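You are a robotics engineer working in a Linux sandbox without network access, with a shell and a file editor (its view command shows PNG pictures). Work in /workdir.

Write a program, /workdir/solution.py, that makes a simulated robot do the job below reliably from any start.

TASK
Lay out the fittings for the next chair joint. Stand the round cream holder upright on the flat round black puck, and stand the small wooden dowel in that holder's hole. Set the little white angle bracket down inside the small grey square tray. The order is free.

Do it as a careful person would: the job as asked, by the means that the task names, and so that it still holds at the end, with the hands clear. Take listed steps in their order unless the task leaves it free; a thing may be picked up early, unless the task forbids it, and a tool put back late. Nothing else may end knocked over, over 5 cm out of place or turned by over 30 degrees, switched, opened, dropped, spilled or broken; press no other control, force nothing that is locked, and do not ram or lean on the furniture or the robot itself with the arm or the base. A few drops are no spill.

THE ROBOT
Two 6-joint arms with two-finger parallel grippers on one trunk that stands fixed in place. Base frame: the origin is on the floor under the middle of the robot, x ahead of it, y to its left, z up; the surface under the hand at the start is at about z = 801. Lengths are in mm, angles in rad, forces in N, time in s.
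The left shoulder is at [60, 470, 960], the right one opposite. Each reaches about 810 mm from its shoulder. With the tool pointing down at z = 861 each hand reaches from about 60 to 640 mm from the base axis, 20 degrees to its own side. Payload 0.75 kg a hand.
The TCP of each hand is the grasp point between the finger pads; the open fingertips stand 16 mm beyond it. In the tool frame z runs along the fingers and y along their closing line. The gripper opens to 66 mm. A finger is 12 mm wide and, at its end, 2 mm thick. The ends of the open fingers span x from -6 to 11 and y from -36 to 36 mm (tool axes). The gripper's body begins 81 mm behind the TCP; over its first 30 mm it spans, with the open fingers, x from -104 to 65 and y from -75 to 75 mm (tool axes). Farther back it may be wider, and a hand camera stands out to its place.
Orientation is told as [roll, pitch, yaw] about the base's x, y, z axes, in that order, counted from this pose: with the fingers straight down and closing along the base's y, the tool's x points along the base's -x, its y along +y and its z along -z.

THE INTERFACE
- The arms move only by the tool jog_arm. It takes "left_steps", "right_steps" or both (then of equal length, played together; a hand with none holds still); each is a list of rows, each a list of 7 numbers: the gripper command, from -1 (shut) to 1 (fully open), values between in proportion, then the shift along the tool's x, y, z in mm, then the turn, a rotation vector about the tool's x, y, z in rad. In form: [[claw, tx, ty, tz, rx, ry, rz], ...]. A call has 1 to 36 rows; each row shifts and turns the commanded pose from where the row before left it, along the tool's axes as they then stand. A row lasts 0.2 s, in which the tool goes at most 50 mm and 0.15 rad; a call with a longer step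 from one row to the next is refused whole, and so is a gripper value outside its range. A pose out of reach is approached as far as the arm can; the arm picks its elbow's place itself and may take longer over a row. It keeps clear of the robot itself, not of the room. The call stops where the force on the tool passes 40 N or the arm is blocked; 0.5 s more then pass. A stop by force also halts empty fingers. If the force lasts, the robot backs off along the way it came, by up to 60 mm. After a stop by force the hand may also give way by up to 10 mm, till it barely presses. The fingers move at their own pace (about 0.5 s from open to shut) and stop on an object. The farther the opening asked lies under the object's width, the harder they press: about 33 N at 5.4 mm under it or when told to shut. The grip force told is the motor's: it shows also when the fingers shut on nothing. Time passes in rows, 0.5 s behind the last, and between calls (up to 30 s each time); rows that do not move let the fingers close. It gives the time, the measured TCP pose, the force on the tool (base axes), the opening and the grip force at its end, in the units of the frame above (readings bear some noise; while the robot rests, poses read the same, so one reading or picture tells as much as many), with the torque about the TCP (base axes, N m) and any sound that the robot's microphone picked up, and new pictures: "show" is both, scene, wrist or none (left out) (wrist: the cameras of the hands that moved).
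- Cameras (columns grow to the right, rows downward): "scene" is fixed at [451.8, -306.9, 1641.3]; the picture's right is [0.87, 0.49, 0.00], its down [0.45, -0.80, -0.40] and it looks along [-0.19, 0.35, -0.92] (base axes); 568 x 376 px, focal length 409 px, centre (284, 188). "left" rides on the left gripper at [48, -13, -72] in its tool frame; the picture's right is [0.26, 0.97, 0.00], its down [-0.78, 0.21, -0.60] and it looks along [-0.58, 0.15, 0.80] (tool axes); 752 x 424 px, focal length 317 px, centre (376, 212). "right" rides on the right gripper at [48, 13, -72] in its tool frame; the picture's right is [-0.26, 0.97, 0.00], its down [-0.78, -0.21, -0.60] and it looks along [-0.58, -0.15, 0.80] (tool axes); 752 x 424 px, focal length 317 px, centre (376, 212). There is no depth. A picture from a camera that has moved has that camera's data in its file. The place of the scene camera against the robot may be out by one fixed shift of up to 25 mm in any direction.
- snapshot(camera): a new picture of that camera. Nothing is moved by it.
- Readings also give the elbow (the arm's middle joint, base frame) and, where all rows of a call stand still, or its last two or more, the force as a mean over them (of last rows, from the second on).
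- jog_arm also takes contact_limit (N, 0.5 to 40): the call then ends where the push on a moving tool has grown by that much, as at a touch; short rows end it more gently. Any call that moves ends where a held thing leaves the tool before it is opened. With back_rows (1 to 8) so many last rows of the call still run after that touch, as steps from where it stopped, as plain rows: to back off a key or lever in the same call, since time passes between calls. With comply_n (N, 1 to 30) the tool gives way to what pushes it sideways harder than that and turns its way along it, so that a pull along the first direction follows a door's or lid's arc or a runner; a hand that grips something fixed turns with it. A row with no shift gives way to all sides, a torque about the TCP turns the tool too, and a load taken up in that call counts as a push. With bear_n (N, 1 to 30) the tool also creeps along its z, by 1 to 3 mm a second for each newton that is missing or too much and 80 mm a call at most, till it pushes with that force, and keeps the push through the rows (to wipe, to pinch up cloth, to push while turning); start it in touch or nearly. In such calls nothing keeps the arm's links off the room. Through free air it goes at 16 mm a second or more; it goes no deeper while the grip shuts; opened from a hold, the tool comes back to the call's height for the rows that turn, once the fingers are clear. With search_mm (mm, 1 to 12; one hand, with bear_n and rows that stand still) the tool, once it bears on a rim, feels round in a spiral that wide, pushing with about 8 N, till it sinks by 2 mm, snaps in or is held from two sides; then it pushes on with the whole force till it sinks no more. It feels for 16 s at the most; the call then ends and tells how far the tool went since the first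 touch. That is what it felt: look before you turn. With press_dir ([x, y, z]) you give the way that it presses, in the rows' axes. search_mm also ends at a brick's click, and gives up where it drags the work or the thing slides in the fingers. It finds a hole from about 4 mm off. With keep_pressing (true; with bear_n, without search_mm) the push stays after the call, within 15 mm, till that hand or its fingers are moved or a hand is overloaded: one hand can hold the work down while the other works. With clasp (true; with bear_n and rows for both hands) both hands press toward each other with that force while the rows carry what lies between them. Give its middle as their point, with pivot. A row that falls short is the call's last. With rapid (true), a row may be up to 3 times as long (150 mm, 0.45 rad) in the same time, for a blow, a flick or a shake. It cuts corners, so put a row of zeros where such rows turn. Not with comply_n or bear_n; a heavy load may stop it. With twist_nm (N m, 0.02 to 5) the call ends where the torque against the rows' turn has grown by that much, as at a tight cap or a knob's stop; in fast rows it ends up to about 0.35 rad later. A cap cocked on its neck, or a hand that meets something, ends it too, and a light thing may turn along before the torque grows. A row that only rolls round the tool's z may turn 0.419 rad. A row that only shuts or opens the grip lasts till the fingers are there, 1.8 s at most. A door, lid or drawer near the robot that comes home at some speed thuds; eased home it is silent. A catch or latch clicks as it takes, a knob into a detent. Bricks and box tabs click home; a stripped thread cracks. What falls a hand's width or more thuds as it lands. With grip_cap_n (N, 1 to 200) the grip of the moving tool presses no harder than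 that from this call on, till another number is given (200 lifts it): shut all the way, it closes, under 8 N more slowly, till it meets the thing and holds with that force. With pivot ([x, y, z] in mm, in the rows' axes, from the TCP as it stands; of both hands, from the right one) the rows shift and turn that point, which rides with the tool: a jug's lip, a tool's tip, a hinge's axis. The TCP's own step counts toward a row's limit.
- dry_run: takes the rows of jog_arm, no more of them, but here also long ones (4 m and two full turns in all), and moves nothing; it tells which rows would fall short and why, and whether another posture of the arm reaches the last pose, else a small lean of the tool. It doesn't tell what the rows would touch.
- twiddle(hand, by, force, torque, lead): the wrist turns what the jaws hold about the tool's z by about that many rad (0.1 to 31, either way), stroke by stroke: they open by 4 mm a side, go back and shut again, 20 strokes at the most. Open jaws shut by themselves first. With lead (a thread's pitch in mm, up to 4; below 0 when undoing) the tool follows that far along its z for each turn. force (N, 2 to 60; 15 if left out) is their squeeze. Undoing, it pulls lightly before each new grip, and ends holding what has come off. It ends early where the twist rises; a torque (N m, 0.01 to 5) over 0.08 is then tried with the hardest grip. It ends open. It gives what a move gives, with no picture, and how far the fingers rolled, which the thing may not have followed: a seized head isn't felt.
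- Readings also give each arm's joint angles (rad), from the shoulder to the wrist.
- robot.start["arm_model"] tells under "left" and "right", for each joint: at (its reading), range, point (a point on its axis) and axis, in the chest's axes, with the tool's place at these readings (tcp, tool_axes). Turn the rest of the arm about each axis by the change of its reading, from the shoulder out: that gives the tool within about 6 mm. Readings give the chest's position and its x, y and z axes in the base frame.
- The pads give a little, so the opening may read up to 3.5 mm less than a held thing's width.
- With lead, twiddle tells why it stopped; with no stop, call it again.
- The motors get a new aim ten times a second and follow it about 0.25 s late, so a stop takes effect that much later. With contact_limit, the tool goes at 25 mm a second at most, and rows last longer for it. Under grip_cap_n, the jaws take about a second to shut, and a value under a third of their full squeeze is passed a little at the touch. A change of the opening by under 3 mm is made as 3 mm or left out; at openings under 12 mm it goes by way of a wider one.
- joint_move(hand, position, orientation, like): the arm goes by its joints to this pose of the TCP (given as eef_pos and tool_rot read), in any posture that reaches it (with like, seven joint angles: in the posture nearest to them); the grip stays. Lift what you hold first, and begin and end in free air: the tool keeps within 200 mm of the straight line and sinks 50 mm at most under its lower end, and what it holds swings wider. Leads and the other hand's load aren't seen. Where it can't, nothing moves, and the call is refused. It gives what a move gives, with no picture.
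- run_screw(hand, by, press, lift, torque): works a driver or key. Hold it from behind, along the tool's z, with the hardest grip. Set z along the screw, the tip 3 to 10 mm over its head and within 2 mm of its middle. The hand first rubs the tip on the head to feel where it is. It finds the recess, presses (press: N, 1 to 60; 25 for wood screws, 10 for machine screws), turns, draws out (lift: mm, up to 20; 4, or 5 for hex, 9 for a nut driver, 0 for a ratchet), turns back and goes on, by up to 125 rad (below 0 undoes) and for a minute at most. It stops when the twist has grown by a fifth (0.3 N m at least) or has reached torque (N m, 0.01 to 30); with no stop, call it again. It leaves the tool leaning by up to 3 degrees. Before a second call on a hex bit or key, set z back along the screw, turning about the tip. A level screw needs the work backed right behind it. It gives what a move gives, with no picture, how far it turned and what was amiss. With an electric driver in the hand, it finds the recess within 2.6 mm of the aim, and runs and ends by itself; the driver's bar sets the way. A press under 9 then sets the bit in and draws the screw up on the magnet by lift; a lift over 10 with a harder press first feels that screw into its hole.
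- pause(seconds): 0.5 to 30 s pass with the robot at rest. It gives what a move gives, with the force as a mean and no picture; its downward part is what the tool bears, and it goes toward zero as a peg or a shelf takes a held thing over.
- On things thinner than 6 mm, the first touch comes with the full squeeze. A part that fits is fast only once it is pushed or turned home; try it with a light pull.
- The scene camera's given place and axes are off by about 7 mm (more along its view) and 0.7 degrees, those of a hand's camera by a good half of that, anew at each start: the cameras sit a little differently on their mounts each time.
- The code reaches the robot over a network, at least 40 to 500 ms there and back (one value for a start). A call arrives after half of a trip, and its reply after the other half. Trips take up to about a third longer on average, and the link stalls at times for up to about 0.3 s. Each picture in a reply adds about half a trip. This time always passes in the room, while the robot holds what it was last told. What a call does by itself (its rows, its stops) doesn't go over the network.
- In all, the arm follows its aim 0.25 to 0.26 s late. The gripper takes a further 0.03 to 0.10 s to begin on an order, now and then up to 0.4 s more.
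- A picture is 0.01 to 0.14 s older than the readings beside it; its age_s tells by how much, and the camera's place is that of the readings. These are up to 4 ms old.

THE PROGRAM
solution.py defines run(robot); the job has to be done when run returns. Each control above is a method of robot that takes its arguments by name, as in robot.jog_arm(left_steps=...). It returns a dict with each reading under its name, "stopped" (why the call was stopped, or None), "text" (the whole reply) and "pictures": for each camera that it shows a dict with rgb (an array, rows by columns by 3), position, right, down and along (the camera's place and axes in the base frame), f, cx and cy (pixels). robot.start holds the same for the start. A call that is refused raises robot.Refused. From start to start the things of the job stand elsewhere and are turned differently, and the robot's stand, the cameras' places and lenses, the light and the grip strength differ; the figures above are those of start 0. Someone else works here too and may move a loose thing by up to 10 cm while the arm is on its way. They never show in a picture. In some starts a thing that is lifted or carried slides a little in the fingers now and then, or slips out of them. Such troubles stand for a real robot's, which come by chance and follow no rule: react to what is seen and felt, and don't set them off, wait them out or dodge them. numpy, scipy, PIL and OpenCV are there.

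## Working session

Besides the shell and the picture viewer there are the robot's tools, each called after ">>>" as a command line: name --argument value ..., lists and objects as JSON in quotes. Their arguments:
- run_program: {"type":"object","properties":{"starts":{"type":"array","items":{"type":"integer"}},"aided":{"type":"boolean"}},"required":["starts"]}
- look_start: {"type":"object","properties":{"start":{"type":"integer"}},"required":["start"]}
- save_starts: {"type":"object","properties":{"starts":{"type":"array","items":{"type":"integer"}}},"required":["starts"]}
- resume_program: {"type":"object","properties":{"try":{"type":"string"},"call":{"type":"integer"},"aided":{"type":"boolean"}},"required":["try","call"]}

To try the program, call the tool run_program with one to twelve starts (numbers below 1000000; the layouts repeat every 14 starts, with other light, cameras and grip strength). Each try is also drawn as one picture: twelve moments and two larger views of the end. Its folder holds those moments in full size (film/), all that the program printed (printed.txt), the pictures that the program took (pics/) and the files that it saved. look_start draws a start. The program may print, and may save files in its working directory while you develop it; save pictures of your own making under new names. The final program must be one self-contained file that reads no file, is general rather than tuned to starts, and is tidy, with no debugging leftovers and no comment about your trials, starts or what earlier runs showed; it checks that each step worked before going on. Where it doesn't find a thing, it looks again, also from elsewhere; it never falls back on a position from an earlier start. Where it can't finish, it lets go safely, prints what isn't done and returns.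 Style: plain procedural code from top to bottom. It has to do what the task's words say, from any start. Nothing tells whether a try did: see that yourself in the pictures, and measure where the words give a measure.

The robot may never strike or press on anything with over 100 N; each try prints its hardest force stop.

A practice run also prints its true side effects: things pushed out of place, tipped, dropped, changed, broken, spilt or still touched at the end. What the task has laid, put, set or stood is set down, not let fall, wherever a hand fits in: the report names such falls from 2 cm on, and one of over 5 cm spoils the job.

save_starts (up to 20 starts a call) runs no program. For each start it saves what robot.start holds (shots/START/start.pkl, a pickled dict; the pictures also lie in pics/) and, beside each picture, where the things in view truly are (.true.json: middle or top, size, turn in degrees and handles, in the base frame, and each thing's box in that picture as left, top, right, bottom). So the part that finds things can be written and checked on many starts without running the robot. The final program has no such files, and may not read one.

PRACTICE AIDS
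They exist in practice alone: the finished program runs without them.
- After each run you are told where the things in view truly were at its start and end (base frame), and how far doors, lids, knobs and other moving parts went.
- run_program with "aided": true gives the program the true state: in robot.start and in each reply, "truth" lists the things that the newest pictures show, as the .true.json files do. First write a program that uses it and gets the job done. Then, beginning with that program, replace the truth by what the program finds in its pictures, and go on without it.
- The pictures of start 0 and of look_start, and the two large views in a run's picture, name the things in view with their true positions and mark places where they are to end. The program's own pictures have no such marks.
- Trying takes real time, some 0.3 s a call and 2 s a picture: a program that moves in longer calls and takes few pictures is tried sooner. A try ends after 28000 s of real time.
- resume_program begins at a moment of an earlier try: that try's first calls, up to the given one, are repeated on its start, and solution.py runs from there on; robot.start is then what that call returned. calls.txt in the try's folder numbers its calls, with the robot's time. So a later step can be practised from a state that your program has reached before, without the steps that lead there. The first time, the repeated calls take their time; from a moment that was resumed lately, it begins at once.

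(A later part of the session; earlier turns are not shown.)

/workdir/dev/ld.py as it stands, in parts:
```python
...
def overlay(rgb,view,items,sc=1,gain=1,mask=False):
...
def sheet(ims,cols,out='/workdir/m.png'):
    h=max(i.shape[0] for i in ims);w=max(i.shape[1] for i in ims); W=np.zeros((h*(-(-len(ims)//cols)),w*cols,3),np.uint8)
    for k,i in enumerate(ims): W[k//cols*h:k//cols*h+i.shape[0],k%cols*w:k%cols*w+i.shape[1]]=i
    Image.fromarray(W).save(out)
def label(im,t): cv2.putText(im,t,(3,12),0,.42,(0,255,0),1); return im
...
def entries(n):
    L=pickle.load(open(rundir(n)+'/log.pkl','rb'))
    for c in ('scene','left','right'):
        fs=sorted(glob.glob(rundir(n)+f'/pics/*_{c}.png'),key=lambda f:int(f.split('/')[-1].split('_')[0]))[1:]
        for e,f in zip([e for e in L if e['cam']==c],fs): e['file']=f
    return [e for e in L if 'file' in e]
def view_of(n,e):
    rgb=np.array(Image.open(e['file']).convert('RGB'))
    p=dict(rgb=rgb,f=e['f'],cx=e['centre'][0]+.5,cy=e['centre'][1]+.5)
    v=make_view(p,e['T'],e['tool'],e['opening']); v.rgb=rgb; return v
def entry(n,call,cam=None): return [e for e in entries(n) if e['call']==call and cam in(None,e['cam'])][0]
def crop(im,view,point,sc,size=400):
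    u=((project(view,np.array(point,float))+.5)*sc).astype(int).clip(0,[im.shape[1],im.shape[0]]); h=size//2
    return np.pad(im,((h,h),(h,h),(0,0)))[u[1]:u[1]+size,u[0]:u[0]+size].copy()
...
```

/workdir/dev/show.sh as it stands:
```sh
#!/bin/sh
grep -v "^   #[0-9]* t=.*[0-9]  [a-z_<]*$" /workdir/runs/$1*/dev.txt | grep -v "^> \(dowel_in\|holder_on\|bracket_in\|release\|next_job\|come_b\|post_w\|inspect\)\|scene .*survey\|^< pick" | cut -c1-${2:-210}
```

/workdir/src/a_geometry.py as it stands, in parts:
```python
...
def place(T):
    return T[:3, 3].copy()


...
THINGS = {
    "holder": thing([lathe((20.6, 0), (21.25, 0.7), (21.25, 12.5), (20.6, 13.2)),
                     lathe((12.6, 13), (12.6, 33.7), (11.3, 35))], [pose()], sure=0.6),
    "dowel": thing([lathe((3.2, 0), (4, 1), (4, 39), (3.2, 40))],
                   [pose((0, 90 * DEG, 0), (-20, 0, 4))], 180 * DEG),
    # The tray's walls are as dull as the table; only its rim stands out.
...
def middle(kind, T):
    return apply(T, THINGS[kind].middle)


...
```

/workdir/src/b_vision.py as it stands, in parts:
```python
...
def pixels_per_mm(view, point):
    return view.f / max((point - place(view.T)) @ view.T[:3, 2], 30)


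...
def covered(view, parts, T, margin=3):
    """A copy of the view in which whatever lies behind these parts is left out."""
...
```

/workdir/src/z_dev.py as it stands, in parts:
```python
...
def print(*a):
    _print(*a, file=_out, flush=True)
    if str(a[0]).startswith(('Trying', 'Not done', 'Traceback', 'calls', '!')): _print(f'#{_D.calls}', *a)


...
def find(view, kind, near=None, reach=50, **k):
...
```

>>> run_program --starts '[12,20,21,23,24,25,26,27,28,29,30,31]' --aided true

```text
start 12: the program ran to its end; ended at 479 s after 276 calls; force stops 0; side effects: none; picture: runs/017_start12/film.png
truly, at the start (base frame, mm): dowel holder 1 middle [330.0, 94.0, 819.0], turned -9.0 degrees; locating puck middle [621.0, -35.0, 808.0], turned -7.0 degrees; wooden dowel middle [430.0, 200.0, 805.0], turned -90.0 degrees; hole of dowel holder 1 top [330.0, 94.0, 815.0], turned -9.0 degrees; seat bracket middle [357.0, -174.0, 812.0], turned -90.0 degrees; bracket nest top [399.0, -48.0, 806.0], turned -5.0 degrees; bracket tray middle [399.0, -48.0, 809.0], turned -5.0 degrees
truly, at the end (base frame, mm): dowel holder 1 middle [622.0, -34.0, 833.0], turned -71.0 degrees; locating puck middle [621.0, -35.0, 808.0], turned -6.0 degrees; wooden dowel middle [623.0, -34.0, 849.0], turned -77.0 degrees; hole of dowel holder 1 top [622.0, -34.0, 829.0], turned -71.0 degrees; seat bracket middle [401.0, -47.0, 817.0], turned -5.0 degrees; bracket nest top [399.0, -48.0, 806.0], turned -5.0 degrees
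#198 Trying again: the bracket has moved.
#276 calls 276 cpu 44

start 20: the program ran to its end; ended at 491 s after 277 calls; force stops 0; side effects: none; picture: runs/017_start20/film.png
truly, at the start (base frame, mm): dowel holder 1 middle [415.0, -61.0, 819.0], turned 33.0 degrees; locating puck middle [514.0, -29.0, 808.0], turned 18.0 degrees; wooden dowel middle [380.0, 150.0, 805.0], turned -90.0 degrees; hole of dowel holder 1 top [415.0, -61.0, 815.0], turned 33.0 degrees; seat bracket middle [340.0, -90.0, 812.0], turned -76.0 degrees; bracket nest top [444.0, -199.0, 806.0], turned 156.0 degrees; bracket tray middle [444.0, -199.0, 809.0], turned 156.0 degrees; long spacer block middle [520.0, -536.0, 825.0], turned -90.0 degrees
truly, at the end (base frame, mm): dowel holder 1 middle [516.0, -27.0, 833.0], turned 90.0 degrees; locating puck middle [514.0, -28.0, 808.0], turned 17.0 degrees; wooden dowel middle [515.0, -27.0, 849.0], turned 62.0 degrees; hole of dowel holder 1 top [516.0, -27.0, 829.0], turned 90.0 degrees; seat bracket middle [446.0, -199.0, 817.0], turned -24.0 degrees; bracket nest top [444.0, -199.0, 806.0], turned 156.0 degrees
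#277 calls 277 cpu 26

start 21: the program ran to its end; ended at 473 s after 249 calls; force stops 0; side effects: none; picture: runs/017_start21/film.png
truly, at the start (base frame, mm): dowel holder 1 middle [445.0, 120.0, 819.0], turned 10.0 degrees; locating puck middle [519.0, 22.0, 808.0], turned 103.0 degrees; wooden dowel middle [380.0, 150.0, 805.0], turned -90.0 degrees; hole of dowel holder 1 top [445.0, 120.0, 815.0], turned 10.0 degrees; seat bracket middle [357.0, -186.0, 812.0], turned -108.0 degrees; bracket nest top [417.0, -141.0, 806.0], turned 126.0 degrees; bracket tray middle [417.0, -141.0, 809.0], turned 126.0 degrees
truly, at the end (base frame, mm): dowel holder 1 middle [520.0, 21.0, 833.0], turned -57.0 degrees; locating puck middle [519.0, 22.0, 808.0], turned 104.0 degrees; wooden dowel middle [520.0, 21.0, 849.0], turned 20.0 degrees; hole of dowel holder 1 top [520.0, 21.0, 829.0], turned -57.0 degrees; seat bracket middle [416.0, -141.0, 817.0], turned -144.0 degrees; bracket nest top [416.0, -141.0, 806.0], turned 126.0 degrees; bracket tray middle [416.0, -141.0, 809.0], turned 126.0 degrees
#249 calls 249 cpu 26

start 23: the program ran to its end; ended at 433 s after 234 calls; force stops 0; side effects: none; picture: runs/017_start23/film.png
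truly, at the start (base frame, mm): dowel holder 1 middle [354.0, 109.0, 819.0], turned 70.0 degrees; locating puck middle [555.0, 0.0, 808.0], turned 73.0 degrees; wooden dowel middle [430.0, 100.0, 805.0], turned -90.0 degrees; hole of dowel holder 1 top [354.0, 109.0, 815.0], turned 70.0 degrees; seat bracket middle [361.0, -187.0, 812.0], turned -39.0 degrees; bracket nest top [492.0, -124.0, 806.0], turned 94.0 degrees; bracket tray middle [492.0, -124.0, 809.0], turned 94.0 degrees
truly, at the end (base frame, mm): dowel holder 1 middle [557.0, -1.0, 833.0], turned 2.0 degrees; locating puck middle [555.0, 0.0, 808.0], turned 73.0 degrees; wooden dowel middle [557.0, -2.0, 849.0], turned 42.0 degrees; hole of dowel holder 1 top [557.0, -1.0, 829.0], turned 2.0 degrees; seat bracket middle [492.0, -124.0, 817.0], turned -86.0 degrees; bracket nest top [493.0, -124.0, 806.0], turned 94.0 degrees
#234 calls 234 cpu 20

start 24: the program ran to its end; ended at 418 s after 250 calls; force stops 0; side effects: none; picture: runs/017_start24/film.png
truly, at the start (base frame, mm): dowel holder 1 middle [301.0, 13.0, 819.0], turned 85.0 degrees; locating puck middle [632.0, 30.0, 808.0], turned -34.0 degrees; wooden dowel middle [380.0, 100.0, 805.0], turned -90.0 degrees; hole of dowel holder 1 top [301.0, 13.0, 815.0], turned 85.0 degrees; seat bracket middle [306.0, -198.0, 812.0], turned 72.0 degrees; bracket nest top [389.0, -259.0, 806.0], turned 84.0 degrees; bracket tray middle [389.0, -259.0, 809.0], turned 84.0 degrees
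truly, at the end (base frame, mm): dowel holder 1 middle [634.0, 28.0, 833.0], turned 160.0 degrees; locating puck middle [632.0, 30.0, 808.0], turned -34.0 degrees; wooden dowel middle [634.0, 29.0, 849.0], turned 65.0 degrees; hole of dowel holder 1 top [634.0, 28.0, 829.0], turned 160.0 degrees; seat bracket middle [390.0, -259.0, 817.0], turned 84.0 degrees; bracket nest top [389.0, -259.0, 806.0], turned 84.0 degrees; bracket tray middle [389.0, -259.0, 809.0], turned 84.0 degrees
#250 calls 250 cpu 27

start 25: the program ran to its end; ended at 403 s after 235 calls; force stops 0; side effects: none; picture: runs/017_start25/film.png
truly, at the start (base frame, mm): dowel holder 1 middle [279.0, 2.0, 819.0], turned 77.0 degrees; locating puck middle [531.0, -70.0, 808.0], turned -124.0 degrees; wooden dowel middle [380.0, 100.0, 805.0], turned -90.0 degrees; hole of dowel holder 1 top [279.0, 2.0, 815.0], turned 77.0 degrees; seat bracket middle [324.0, -216.0, 812.0], turned -2.0 degrees; bracket nest top [414.0, -89.0, 806.0], turned -86.0 degrees; bracket tray middle [414.0, -89.0, 809.0], turned -86.0 degrees
truly, at the end (base frame, mm): dowel holder 1 middle [532.0, -70.0, 833.0], turned 45.0 degrees; locating puck middle [531.0, -70.0, 808.0], turned -124.0 degrees; wooden dowel middle [533.0, -70.0, 849.0], turned -74.0 degrees; hole of dowel holder 1 top [532.0, -70.0, 829.0], turned 45.0 degrees; seat bracket middle [415.0, -87.0, 817.0], turned 5.0 degrees; bracket nest top [415.0, -88.0, 806.0], turned -85.0 degrees
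#235 calls 235 cpu 19

start 26: the program ran to its end; ended at 477 s after 258 calls; force stops 0; side effects: none; picture: runs/017_start26/film.png
truly, at the start (base frame, mm): dowel holder 1 middle [330.0, 94.0, 819.0], turned -9.0 degrees; locating puck middle [621.0, -35.0, 808.0], turned -7.0 degrees; wooden dowel middle [430.0, 200.0, 805.0], turned -90.0 degrees; hole of dowel holder 1 top [330.0, 94.0, 815.0], turned -9.0 degrees; seat bracket middle [357.0, -174.0, 812.0], turned -90.0 degrees; bracket nest top [399.0, -48.0, 806.0], turned -5.0 degrees; bracket tray middle [399.0, -48.0, 809.0], turned -5.0 degrees
truly, at the end (base frame, mm): dowel holder 1 middle [624.0, -34.0, 833.0], turned -66.0 degrees; locating puck middle [621.0, -35.0, 808.0], turned -7.0 degrees; wooden dowel middle [623.0, -33.0, 849.0], turned -62.0 degrees; hole of dowel holder 1 top [624.0, -34.0, 829.0], turned -66.0 degrees; seat bracket middle [401.0, -48.0, 817.0], turned -5.0 degrees; bracket nest top [399.0, -48.0, 806.0], turned -5.0 degrees
#258 calls 258 cpu 27

start 27: the program ran to its end; ended at 513 s after 243 calls; force stops 0; side effects: none; picture: runs/017_start27/film.png
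truly, at the start (base frame, mm): dowel holder 1 middle [494.0, -26.0, 819.0], turned -106.0 degrees; locating puck middle [538.0, 83.0, 808.0], turned -82.0 degrees; wooden dowel middle [430.0, 200.0, 805.0], turned -90.0 degrees; hole of dowel holder 1 top [494.0, -26.0, 815.0], turned -106.0 degrees; seat bracket middle [414.0, -86.0, 812.0], turned 43.0 degrees; bracket nest top [360.0, -23.0, 806.0], turned 154.0 degrees; bracket tray middle [360.0, -23.0, 809.0], turned 154.0 degrees
truly, at the end (base frame, mm): dowel holder 1 middle [540.0, 81.0, 833.0], turned -131.0 degrees; locating puck middle [539.0, 83.0, 808.0], turned -82.0 degrees; wooden dowel middle [539.0, 81.0, 849.0], turned -38.0 degrees; hole of dowel holder 1 top [540.0, 81.0, 829.0], turned -131.0 degrees; seat bracket middle [362.0, -23.0, 817.0], turned 65.0 degrees; bracket nest top [360.0, -22.0, 806.0], turned 154.0 degrees; bracket tray middle [360.0, -22.0, 809.0], turned 154.0 degrees
#228 Trying again: no grip brings the bracket to the tray.
#243 calls 243 cpu 38

start 28: the program ran to its end; ended at 478 s after 261 calls; force stops 0; side effects: none; picture: runs/017_start28/film.png
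truly, at the start (base frame, mm): dowel holder 1 middle [322.0, 64.0, 819.0], turned -50.0 degrees; locating puck middle [520.0, -93.0, 808.0], turned -9.0 degrees; wooden dowel middle [380.0, 150.0, 805.0], turned -90.0 degrees; hole of dowel holder 1 top [322.0, 64.0, 815.0], turned -50.0 degrees; seat bracket middle [362.0, -256.0, 812.0], turned -108.0 degrees; bracket nest top [441.0, -238.0, 806.0], turned -15.0 degrees; bracket tray middle [441.0, -238.0, 809.0], turned -15.0 degrees; taped riser block middle [552.0, 562.0, 881.0], turned -90.0 degrees
truly, at the end (base frame, mm): dowel holder 1 middle [522.0, -93.0, 833.0], turned -67.0 degrees; locating puck middle [520.0, -93.0, 808.0], turned -9.0 degrees; hole of dowel holder 1 top [522.0, -93.0, 829.0], turned -67.0 degrees; seat bracket middle [440.0, -240.0, 817.0], turned -105.0 degrees; bracket nest top [440.0, -238.0, 806.0], turned -15.0 degrees
#261 calls 261 cpu 25

start 29: the program ran to its end; ended at 456 s after 274 calls; force stops 0; side effects: none; picture: runs/017_start29/film.png
truly, at the start (base frame, mm): dowel holder 1 middle [400.0, 77.0, 819.0], turned -159.0 degrees; locating puck middle [584.0, 7.0, 808.0], turned 131.0 degrees; wooden dowel middle [380.0, 150.0, 805.0], turned -90.0 degrees; hole of dowel holder 1 top [400.0, 77.0, 815.0], turned -159.0 degrees; seat bracket middle [235.0, -171.0, 812.0], turned -83.0 degrees; bracket nest top [396.0, -74.0, 806.0], turned 20.0 degrees; bracket tray middle [396.0, -74.0, 809.0], turned 20.0 degrees
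truly, at the end (base frame, mm): dowel holder 1 middle [585.0, 7.0, 833.0], turned 134.0 degrees; locating puck middle [584.0, 8.0, 808.0], turned 131.0 degrees; wooden dowel middle [586.0, 7.0, 849.0], turned 8.0 degrees; hole of dowel holder 1 top [585.0, 7.0, 829.0], turned 134.0 degrees; seat bracket middle [399.0, -74.0, 817.0], turned -70.0 degrees; bracket nest top [396.0, -74.0, 806.0], turned 20.0 degrees; bracket tray middle [396.0, -74.0, 809.0], turned 20.0 degrees
#274 calls 274 cpu 22

start 30: the program ran to its end; ended at 448 s after 231 calls; force stops 0; side effects: none; picture: runs/017_start30/film.png
truly, at the start (base frame, mm): dowel holder 1 middle [399.0, -82.0, 819.0], turned 19.0 degrees; locating puck middle [528.0, -36.0, 808.0], turned -91.0 degrees; wooden dowel middle [430.0, 100.0, 805.0], turned -90.0 degrees; hole of dowel holder 1 top [399.0, -82.0, 815.0], turned 19.0 degrees; seat bracket middle [381.0, -310.0, 812.0], turned -87.0 degrees; bracket nest top [481.0, -134.0, 806.0], turned -115.0 degrees; bracket tray middle [481.0, -134.0, 809.0], turned -115.0 degrees
truly, at the end (base frame, mm): dowel holder 1 middle [528.0, -34.0, 833.0], turned 57.0 degrees; locating puck middle [528.0, -35.0, 808.0], turned -91.0 degrees; wooden dowel middle [529.0, -34.0, 849.0], turned 72.0 degrees; hole of dowel holder 1 top [528.0, -34.0, 829.0], turned 57.0 degrees; seat bracket middle [483.0, -132.0, 817.0], turned -24.0 degrees; bracket nest top [481.0, -134.0, 806.0], turned -115.0 degrees
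#231 calls 231 cpu 31

start 31: the program ran to its end; ended at 449 s after 237 calls; force stops 0; side effects: none; picture: runs/017_start31/film.png
truly, at the start (base frame, mm): dowel holder 1 middle [309.0, 88.0, 819.0], turned 79.0 degrees; locating puck middle [623.0, -37.0, 808.0], turned -105.0 degrees; wooden dowel middle [380.0, 150.0, 805.0], turned -90.0 degrees; hole of dowel holder 1 top [309.0, 88.0, 815.0], turned 79.0 degrees; seat bracket middle [224.0, -194.0, 812.0], turned -95.0 degrees; bracket nest top [407.0, -49.0, 806.0], turned -68.0 degrees; bracket tray middle [407.0, -49.0, 809.0], turned -68.0 degrees
truly, at the end (base frame, mm): dowel holder 1 middle [623.0, -37.0, 833.0], turned 33.0 degrees; locating puck middle [623.0, -37.0, 808.0], turned -106.0 degrees; wooden dowel middle [623.0, -37.0, 849.0], turned 80.0 degrees; hole of dowel holder 1 top [623.0, -37.0, 829.0], turned 33.0 degrees; seat bracket middle [408.0, -48.0, 817.0], turned -74.0 degrees; bracket nest top [407.0, -47.0, 806.0], turned -68.0 degrees
#237 calls 237 cpu 29
```

```bash
cd /workdir; dev/show.sh 017_start27 200 | tail -42; echo; dev/show.sh 017_start28 200 | tail -12; ls runs/017_start28 runs/017_start28/film | head -30
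```

```text
< holder_on_puck = True
  find #168 right tray 0.5s 0.95 way 0 [359.  -16.3 817.9] tilt [ 0.3 -0.1  0. ] true [360. -23. 809.] err [-1.   6.7  8.9] spot<inspect<next_job
  find #168 right bracket 0.9s NONE bracket_in_tray<next_job
< bracket_in_tray = False
< next_job = bracket
> pick bracket
  find #171 right holder 0.0s NONE without_others<approach<pick
  find #171 right tray 0.1s NONE without_others<approach<pick
  find #171 right bracket 0.9s 0.95 way 0 [415.5 -82.9 807.6] tilt [ 4.5 -0.3 -0. ] true [414. -86. 812.] err [ 1.5  3.1 -4.4] spot<approach<pick
  fit #176 bracket 0.97 | [-1.1  3.3  1.7][-0.6  0.4 -0.7] refine<pick
       bracket [413.9 -87.4 811.5] true [414. -86. 812.] err [-0.1 -1.4 -0.5]
  fit #179 bracket 0.99 | [-1.8  2.3  1.4][-1.1 -0.3  0.5] refine<pick
       bracket [412.5 -84.4 813.1] true [414. -86. 812.] err [-1.5  1.6  1.1]
   #186 lower [406.8 -91.7 831.5] 2.3/9.8 3.2/7.7 1.8/6.6 0.4/4.4 0.5/2.7 2.6/2.8 0.7/-0.1 F [5.9, 4.9, 3.6] pick
> put right bracket
  fit #194 bracket 0.99 | [ 0.1 -0.   1.9][0.5 0.5 0.3] come_beside<put
       bracket [299.6 -54.1 868. ] true [302. -58. 866.] err [-2.4  3.9  2. ]
  find #194 right tray 0.4s 0.90 way 0 [357.3 -16.5 819.7] tilt [0.1 0.2 0. ] true [360. -23. 809.] err [-2.7  6.5 10.7] spot<come_beside<put
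  fit #196 bracket 0.96 #196 tray 0.76 | [-0.2  0.1  0.6][0.3 0.2 0.1] [ 0.3 -1.8 -1.9][ 0.3 -0.4  0.3] [0. 0. 0.][0. 0. 0.] watch<put
       bracket [356.7 -17.  848.1] true [359. -21. 846.] err [-2.3  4.   2.1]
       tray [357.7 -18.5 817.8] true [360. -23. 809.] err [-2.3  4.5  8.8]
  fit #198 bracket 0.95 #198 tray 0.86 | [-0.1  0.   0.2][-0.1 -0.5 -0. ] [ 0.3 -0.1  0.3][0.1 0.1 0.3] [0. 0. 0.][0. 0. 0.] watch<put
       bracket [358.2 -17.3 842.1] true [361. -21. 839.] err [-2.8  3.7  3.1]
       tray [357.8 -18.9 818. ] true [360. -23. 809.] err [-2.2  4.1  9. ]
   #210 lower [355.7 -28.2 826.7] 1.9/28.7 1.0/26.1 1.2/24.4 0.2/23.9 0.1/22.1 0.4/20.5 0.7/17.8 0.4/16.2 0.2/13.9 0.2/12.1 0.4/9.1 0.1/9.1 F [6.9, 12.2, 10.9] put
  find #221 left holder 0.0s 0.78 way 0 [532.4  71.8 836.9] tilt [-0.4 -1.7  0. ] true [540.  81. 833.] err [-7.6 -9.2  3.9] spot<inspect<next_job
< dowel_in_holder = True
< holder_on_puck = True
  find #228 right tray 0.6s 0.94 way 0 [359.4 -15.9 818. ] tilt [ 0.2 -0.1  0. ] true [360. -22. 809.] err [-0.6  6.1  9. ] spot<inspect<next_job
  find #228 right bracket 1.0s NONE bracket_in_tray<next_job
< bracket_in_tray = False
< next_job = bracket
> pick bracket
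Trying again: no grip brings the bracket to the tray.
  find #234 left holder 0.1s 0.77 way 0 [531.9  72.  837. ] tilt [ 0.3 -1.7  0. ] true [540.  81. 833.] err [-8.1 -9.   4. ] spot<inspect<next_job
< dowel_in_holder = True
< holder_on_puck = True
  find #241 right tray 0.6s 0.95 way 0 [359.3 -15.5 817.7] tilt [ 0.2 -0.  -0. ] true [360. -22. 809.] err [-0.7  6.5  8.7] spot<inspect<next_job
  find #241 right bracket 1.1s 0.65 way 0 [363.7 -13.4 807. ] tilt [ 2.7 -0.  -0. ] true [362. -23. 817.] err [  1.7   9.6 -10. ] bracket_in_tray<next_job
< bracket_in_tray = True
< next_job = None
calls 243 cpu 38

  fit #219 bracket 0.98 #219 tray 0.85 | [-0.1  0.   0.2][-0.  -0.2 -0. ] [-0.   1.4  0.7][ 0.1 -0.2  0.2] [0. 0. 0.][0. 0. 0.] watch<put
       bracket [ 442.5 -244.4  838.3] true [ 439. -240.  839.] err [ 3.5 -4.4 -0.7]
       tray [ 444.  -243.9  817. ] true [ 441. -238.  809.] err [ 3.  -5.9  8. ]
   #243 lower [ 447.5 -234.9  826. ] 1.1/27.5 0.8/25.8 1.0/23.0 1.1/21.1 1.9/18.5 0.9/17.3 1.6/15.1 1.5/14.3 2.2/14.1 1.7/13.8 1.1/12.0 1.6/11.7 1.6/11.6 1.2/11.7 0.7/10.6 0.2/8.1 0.6/7.9 2.5/7.4 2.9/
  find #254 right holder 0.1s 0.75 way 0 [528.1 -87.2 845.8] tilt [-4.8 -4.1  0. ] true [522. -93. 833.] err [ 6.1  5.8 12.8] spot<inspect<next_job
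< dowel_in_holder = True
< holder_on_puck = True
  find #259 right tray 0.6s 0.96 way 0 [ 444.9 -250.7  821. ] tilt [-0.2 -0.2 -0. ] true [ 440. -238.  809.] err [  4.9 -12.7  12. ] spot<inspect<next_job
  find #259 right bracket 1.0s 0.86 way 0 [ 445.7 -253.3  819.7] tilt [-4.   0.7  0. ] true [ 440. -240.  817.] err [  5.7 -13.3   2.7] bracket_in_tray<next_job
< bracket_in_tray = True
< next_job = None
calls 261 cpu 25
runs/017_start28:
calls.txt
dev.txt
film
film.png
log.pkl
o_000_001.png
o_000_002.png
o_009_003.png
o_014_004.png
o_014_005.png
o_017_006.png
o_020_007.png
o_041_008.png
o_041_009.png
o_044_010.png
o_046_011.png
o_048_012.png
o_048_013.png
o_050_014.png
o_050_015.png
o_070_016.png
o_070_017.png
o_110_018.png
o_116_019.png
o_120_020.png
o_123_021.png
o_126_022.png
o_144_023.png
o_144_024.png
```

View /workdir/runs/017_start28/film.png

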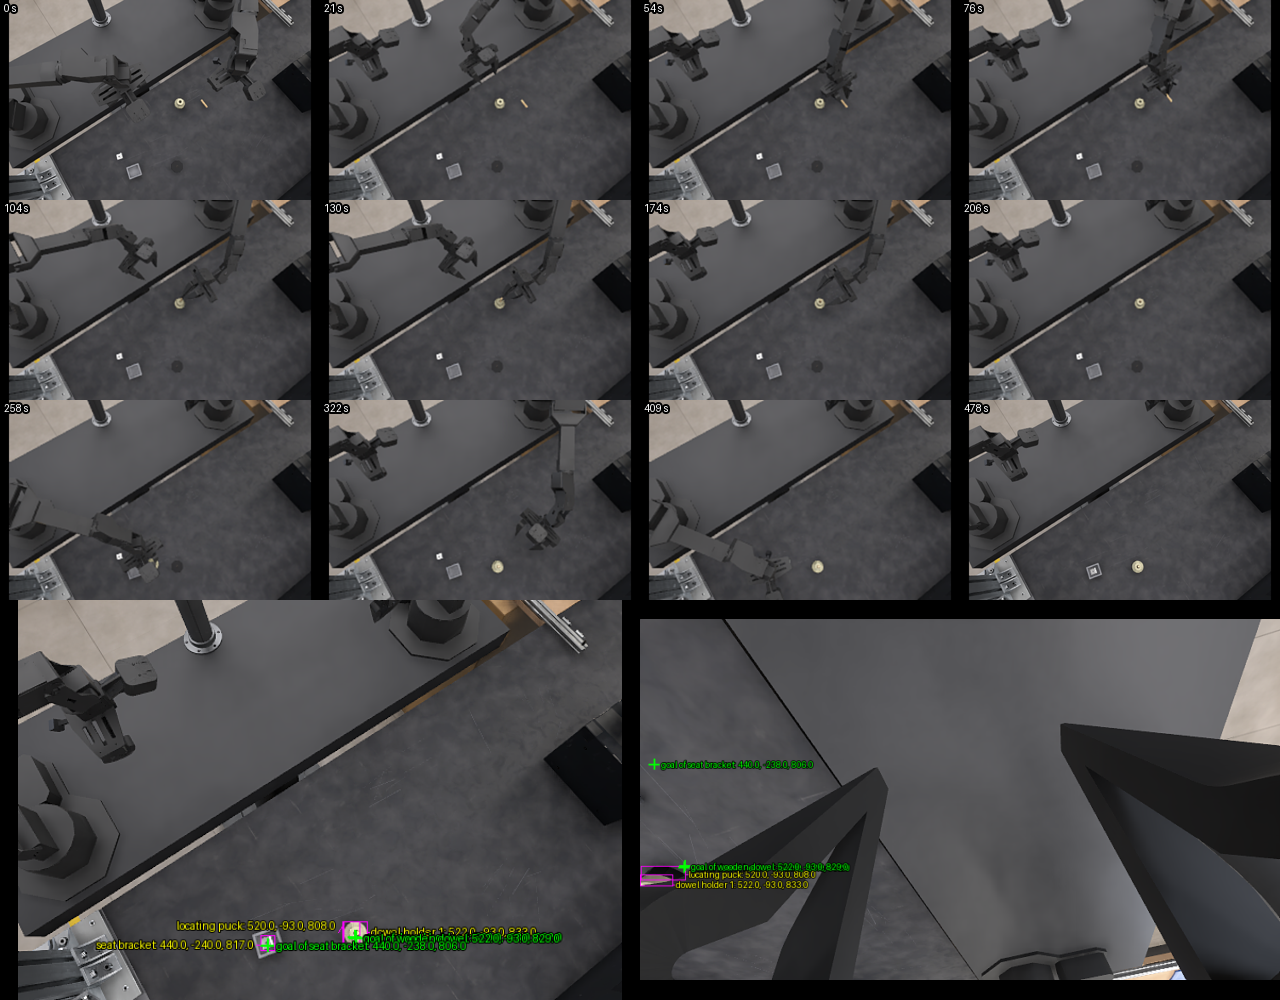

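```bash
cd /workdir/dev; python3 - <<'E'
from ld import *
e=entry('017_start28',254); print({k:t['centre'] for k,t in e['truth'].items()})
ims=[]; v=view_of('017_start28',e); ims.append(label(crop(overlay(v.rgb,v,[],sc=2),v,e['truth']['holder']['centre'],2,300),'28 #254'))
for run in sorted(r.split('/')[-1] for p in ('016','017') for r in glob.glob('/workdir/runs/'+p+'*')):
    e=[e for e in entries(run) if e['who'].startswith('inspect')][-1]; v=view_of(run,e)
    f=find(v,'tray',place(e['at']['tray'])); c=covered(v,THINGS['tray'].parts,f.T,1); g=find(c,'bracket',place(f.T),24,allowance=.4)
    sc=5/pixels_per_mm(v,place(f.T))
    ims.append(label(crop(overlay(v.rgb,c,[(THINGS['bracket'].parts,g.T,(255,0,0))] if g else [],sc=sc),v,middle('tray',f.T),sc,300),f"{run} {g.score if g else 0:.2f} {g.way if g else ''}"))
sheet(ims,5)
E
```

```text
{'holder': [522.0, -93.0, 833.0], 'puck': [520.0, -93.0, 808.0], 'dowel': [522.0, -92.0, 849.0], 'bracket': [440.0, -240.0, 817.0], 'tray': [440.0, -238.0, 809.0]}
```

View /workdir/m.png

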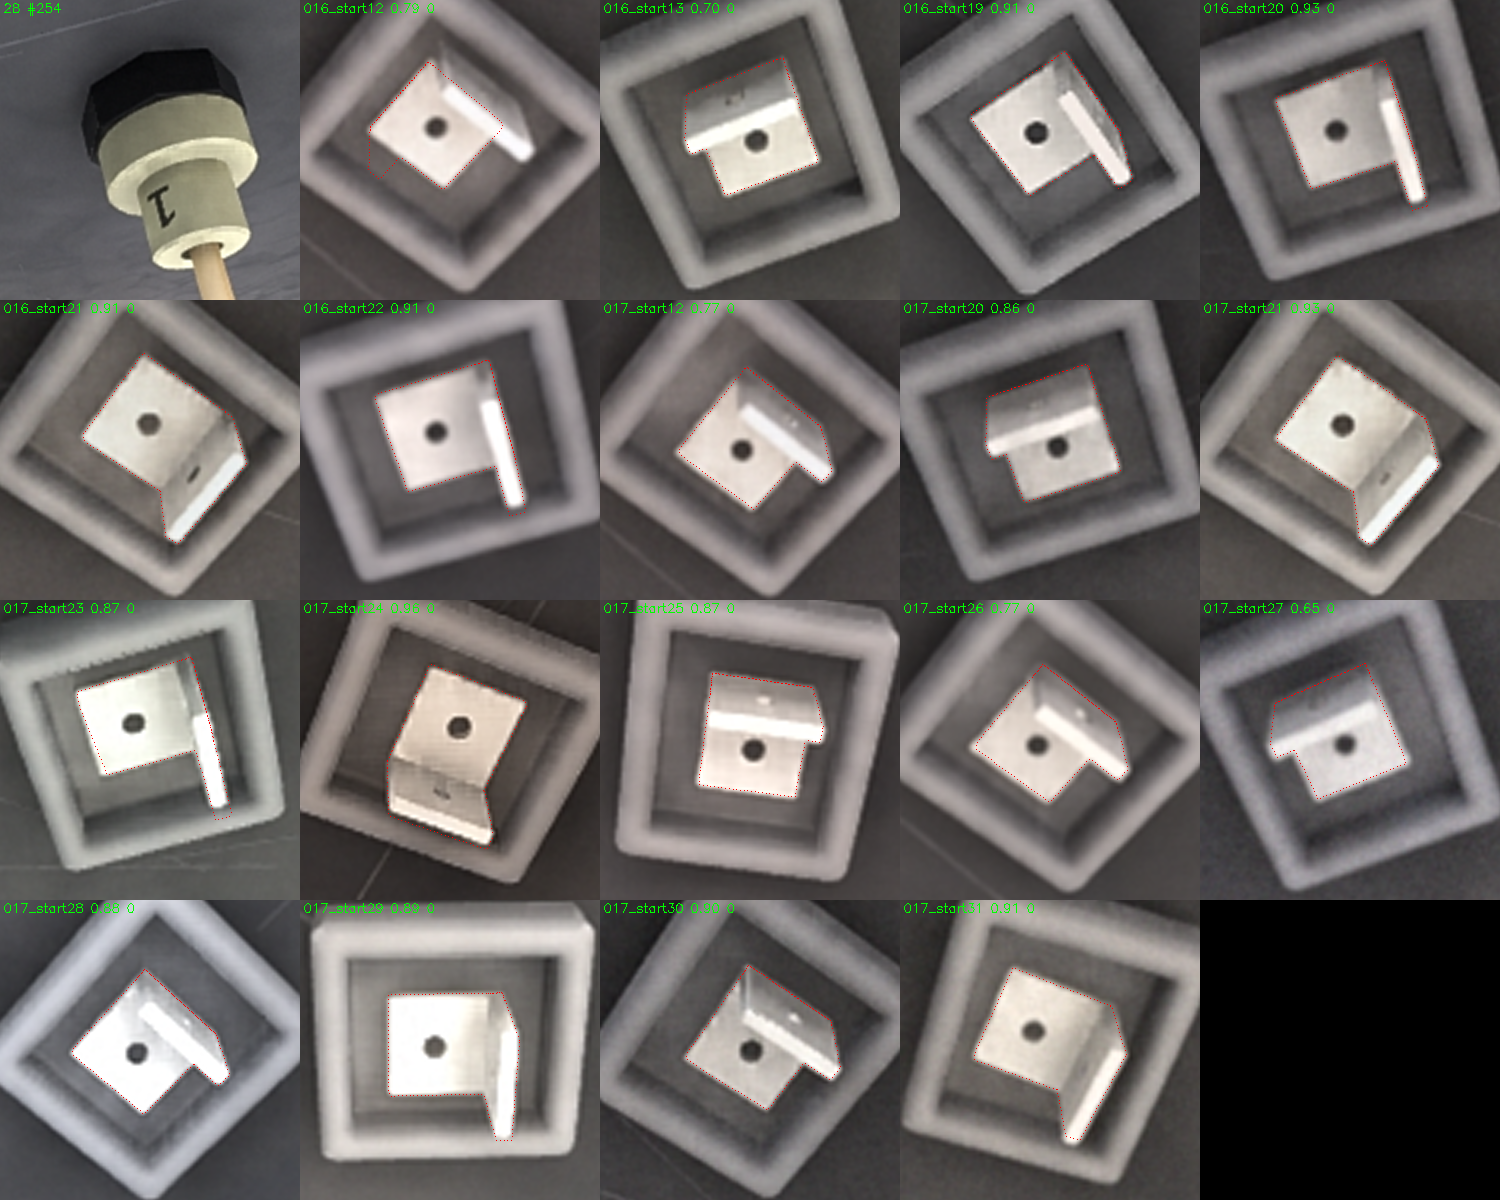

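```bash
cd /workdir; ls; ls dev; wc -l src/*; cat build.sh; cat src/a_geometry.py
```

```text
build.sh
dev
m.png
m1.png
m_scene.png
m_wrist.png
pics
runs
shots
solution.py
src
start0
D.npy
X.npy
an1.py
an2.py
an3.py
arm.py
base.py
chk1.py
d1.py
d10.py
d11.py
d12.py
d2.py
d3.py
d4.py
d5.py
d6.py
d7.py
d8.py
d9.py
ed.py
geo1.py
geo2.py
kin.py
lag1.py
ld.py
mont.py
ov.py
probe1.py
probe2.py
rb.py
replay.py
rv.py
show.sh
st1.py
t2.py
t3.py
t_mount.py
t_plan.py
t_route.py
t_scene.py
t_tray.py
vis0.py
z1.py
z2.py
  163 src/a_geometry.py
  243 src/b_vision.py
  249 src/c_motion.py
  179 src/d_plan.py
  355 src/e_work.py
  150 src/z_dev.py
 1339 total
#!/bin/sh
cd /workdir
if [ "$1" = final ]; then cat src/[a-y]_*.py > solution.py; else cat src/[a-z]_*.py > solution.py; fi
python3 -c "import ast;ast.parse(open('solution.py').read())"; wc -l solution.py
"""Stands the dowel in the holder and the holder on the puck, and sets the bracket in the tray.

Things are found by fitting their outlines to the pictures. The scene camera gives rough places,
a hand's camera guides that hand onto a thing, and the other hand watches while it is set down.
Poses are 4 x 4 matrices in the base frame; lengths are in mm and angles in rad.
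"""
from functools import cache
from itertools import product
from types import SimpleNamespace

import cv2
import numpy as np
from numpy.linalg import inv, norm
from scipy.spatial import cKDTree
from scipy.spatial.transform import Rotation

DEG = np.pi / 180
UP = np.array([0.0, 0.0, 1.0])
FLAT = np.array([1.0, 1.0, 0.0])
TABLE = 801.0
BENCH = np.array([[190.0, -430.0], [790.0, 430.0]])
SIDE = {"left": 1, "right": -1}
OTHER = {"left": "right", "right": "left"}
OPEN = 66.0


class Trouble(Exception):
    """A step did not work; the program lets go and takes a fresh look."""


# ---------------------------------------------------------------- poses and shapes

def pose(turn=(0, 0, 0), shift=(0, 0, 0)):
    T = np.eye(4)
    T[:3, :3] = cv2.Rodrigues(np.array(turn, float))[0]
    T[:3, 3] = shift
    return T


def about_z(angle):
    return pose((0, 0, angle))


def about_y(angle):
    return pose((0, angle, 0))


def place(T):
    return T[:3, 3].copy()


def turn_of(T):
    return Rotation.from_matrix(T[:3, :3]).as_rotvec()


def heading(vector):
    return np.arctan2(vector[1], vector[0])


def apply(T, points):
    return np.asarray(points, float) @ T[:3, :3].T + T[:3, 3]


def shifted(T, shift):
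    T = T.copy()
    T[:3, 3] += shift
    return T


def turned(T, turn, pivot):
    return shifted(pose(turn) @ shifted(T, -pivot), pivot)


def between(A, B, share):
    step = inv(A) @ B
    return A @ pose(share * turn_of(step), share * place(step))


def leaning(yaw, lean):
    """The tool's orientation with its fingers leaning from straight down toward that heading."""
    return about_z(yaw) @ about_y(np.pi - lean)


def grid(xs, ys, zs):
    return np.stack(np.meshgrid(xs, ys, zs), -1).reshape(-1, 3).astype(float)


def lathe(*rings, sides=36):
    angles = np.arange(sides) * 2 * np.pi / sides
    return np.array([[r * np.cos(a), r * np.sin(a), z] for r, z in rings for a in angles])


def frame(x, y, *section):
    """Four rods with this cross-section (outward, up) along the sides of a rectangle."""
    corners = [[(sx * (x + out), sy * (y + out), z) for out, z in section]
               for sx, sy in ((1, -1), (1, 1), (-1, 1), (-1, -1))]
    return [np.array(corners[i] + corners[(i + 1) % 4]) for i in range(4)]


def thing(parts, rests, period=0.0, rough=0.2, sure=0.8, tilt=3.5):
    """A thing's convex parts, the ways it can lie on the table, the turn after which it looks the same (0 if round),
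    how far its real outline may stray, the score from which it counts as seen, and how far a fit may tilt it."""
    points = np.vstack(parts)
    return SimpleNamespace(parts=parts, points=points, rests=rests, period=period, rough=rough, sure=sure,
                           tilt=tilt, middle=(points.min(0) + points.max(0)) / 2)


THINGS = {
    "holder": thing([lathe((20.6, 0), (21.25, 0.7), (21.25, 12.5), (20.6, 13.2)),
                     lathe((12.6, 13), (12.6, 33.7), (11.3, 35))], [pose()], sure=0.6),
    "dowel": thing([lathe((3.2, 0), (4, 1), (4, 39), (3.2, 40))],
                   [pose((0, 90 * DEG, 0), (-20, 0, 4))], 180 * DEG),
    # The tray's walls are as dull as the table; only its rim stands out.
    "tray": thing(frame(20.6, 22.6, (-2.8, 14), (-2.1, 15.1), (0, 16), (2.1, 15.1), (2.8, 14)),
                  [pose()], 180 * DEG, rough=0.4, sure=0.7, tilt=0.6),
    "bracket": thing([grid((-11, 11), (-10, 10), (0, 3)), grid((-11, -8), (-10, 10), (0, 22))],
                     [pose(), pose((90 * DEG, 0, 0), (0, 11, 10)),
                      pose((0, 135 * DEG, 0), (0, 0, 17.7)) @ pose(shift=(11, 0, 0))], 360 * DEG),
    "puck": thing([lathe((24, 0), (24, 14), sides=8)], [pose()], 45 * DEG, rough=0.4, sure=0.7),
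}

# For each thing to be moved: what it goes onto; the heights, over that base's foot, of its seat and of the rim
# that it has to pass; how far under the seat to aim, how far over it to let go at most, and how well to centre it;
# and whether the other hand has to watch.
JOBS = {
    "dowel": SimpleNamespace(base="holder", seat=17.0, rim=35.0, sink=0.0, spare=8.0, play=0.7, watched=True,
                             words="the dowel does not stand in the holder"),
    "holder": SimpleNamespace(base="puck", seat=14.0, rim=14.0, sink=6.0, spare=4.5, play=1.5, watched=True,
                              words="the holder does not stand on the puck"),
    "bracket": SimpleNamespace(base="tray", seat=5.0, rim=16.0, sink=8.0, spare=6.0, play=1.5, watched=False,
                               words="the bracket is not in the tray"),
}


def middle(kind, T):
    return apply(T, THINGS[kind].middle)


def both_fingers(part, opening):
    part = part + (0, opening / 2, 0)
    return [part, part * (1, -1, 1)]


def finger_tips(opening):
    tip, root = grid((-1.3, 8.7), (0, 1.8), [15]), grid((-15.7, 17.3), (3.9, 18.6), [-26])
    return both_fingers(np.vstack([tip, root]), opening)


def fingers(opening):
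    roller = apply(pose((-90 * DEG, 0, 0), (16, 0, -50)), lathe((12, 3), (12, 27.5), sides=12))
    knuckle = np.vstack([roller, grid((-15.7, 17.3), (3, 18.6), [-26]), grid([-25], (3, 30), [-65])])
    return finger_tips(opening) + both_fingers(knuckle, opening)


@cache
def hand_points(opening):
    """Points spread over the fingers, and over the gripper's body, its camera and the wrist."""
    tip, root = grid((-3, 9), (0, 2), [16]), grid((-18, 26), (2, 22), [-36])
    wedge = np.vstack([tip + share * (root - tip) for share in np.linspace(0, 1, 5)] + [root - (0, 0, 22)])
    body = grid(np.linspace(-104, 65, 10), np.linspace(-75, 75, 9), (-81, -111))
    camera = grid((30, 52, 70), (-32, 0, 32), (-64, -95))
    wrist = grid((-35, 0, 35), (-35, 0, 35), (-140, -170, -200, -230))
    return np.vstack(both_fingers(wedge, opening)), np.vstack([body, camera, wrist])
```

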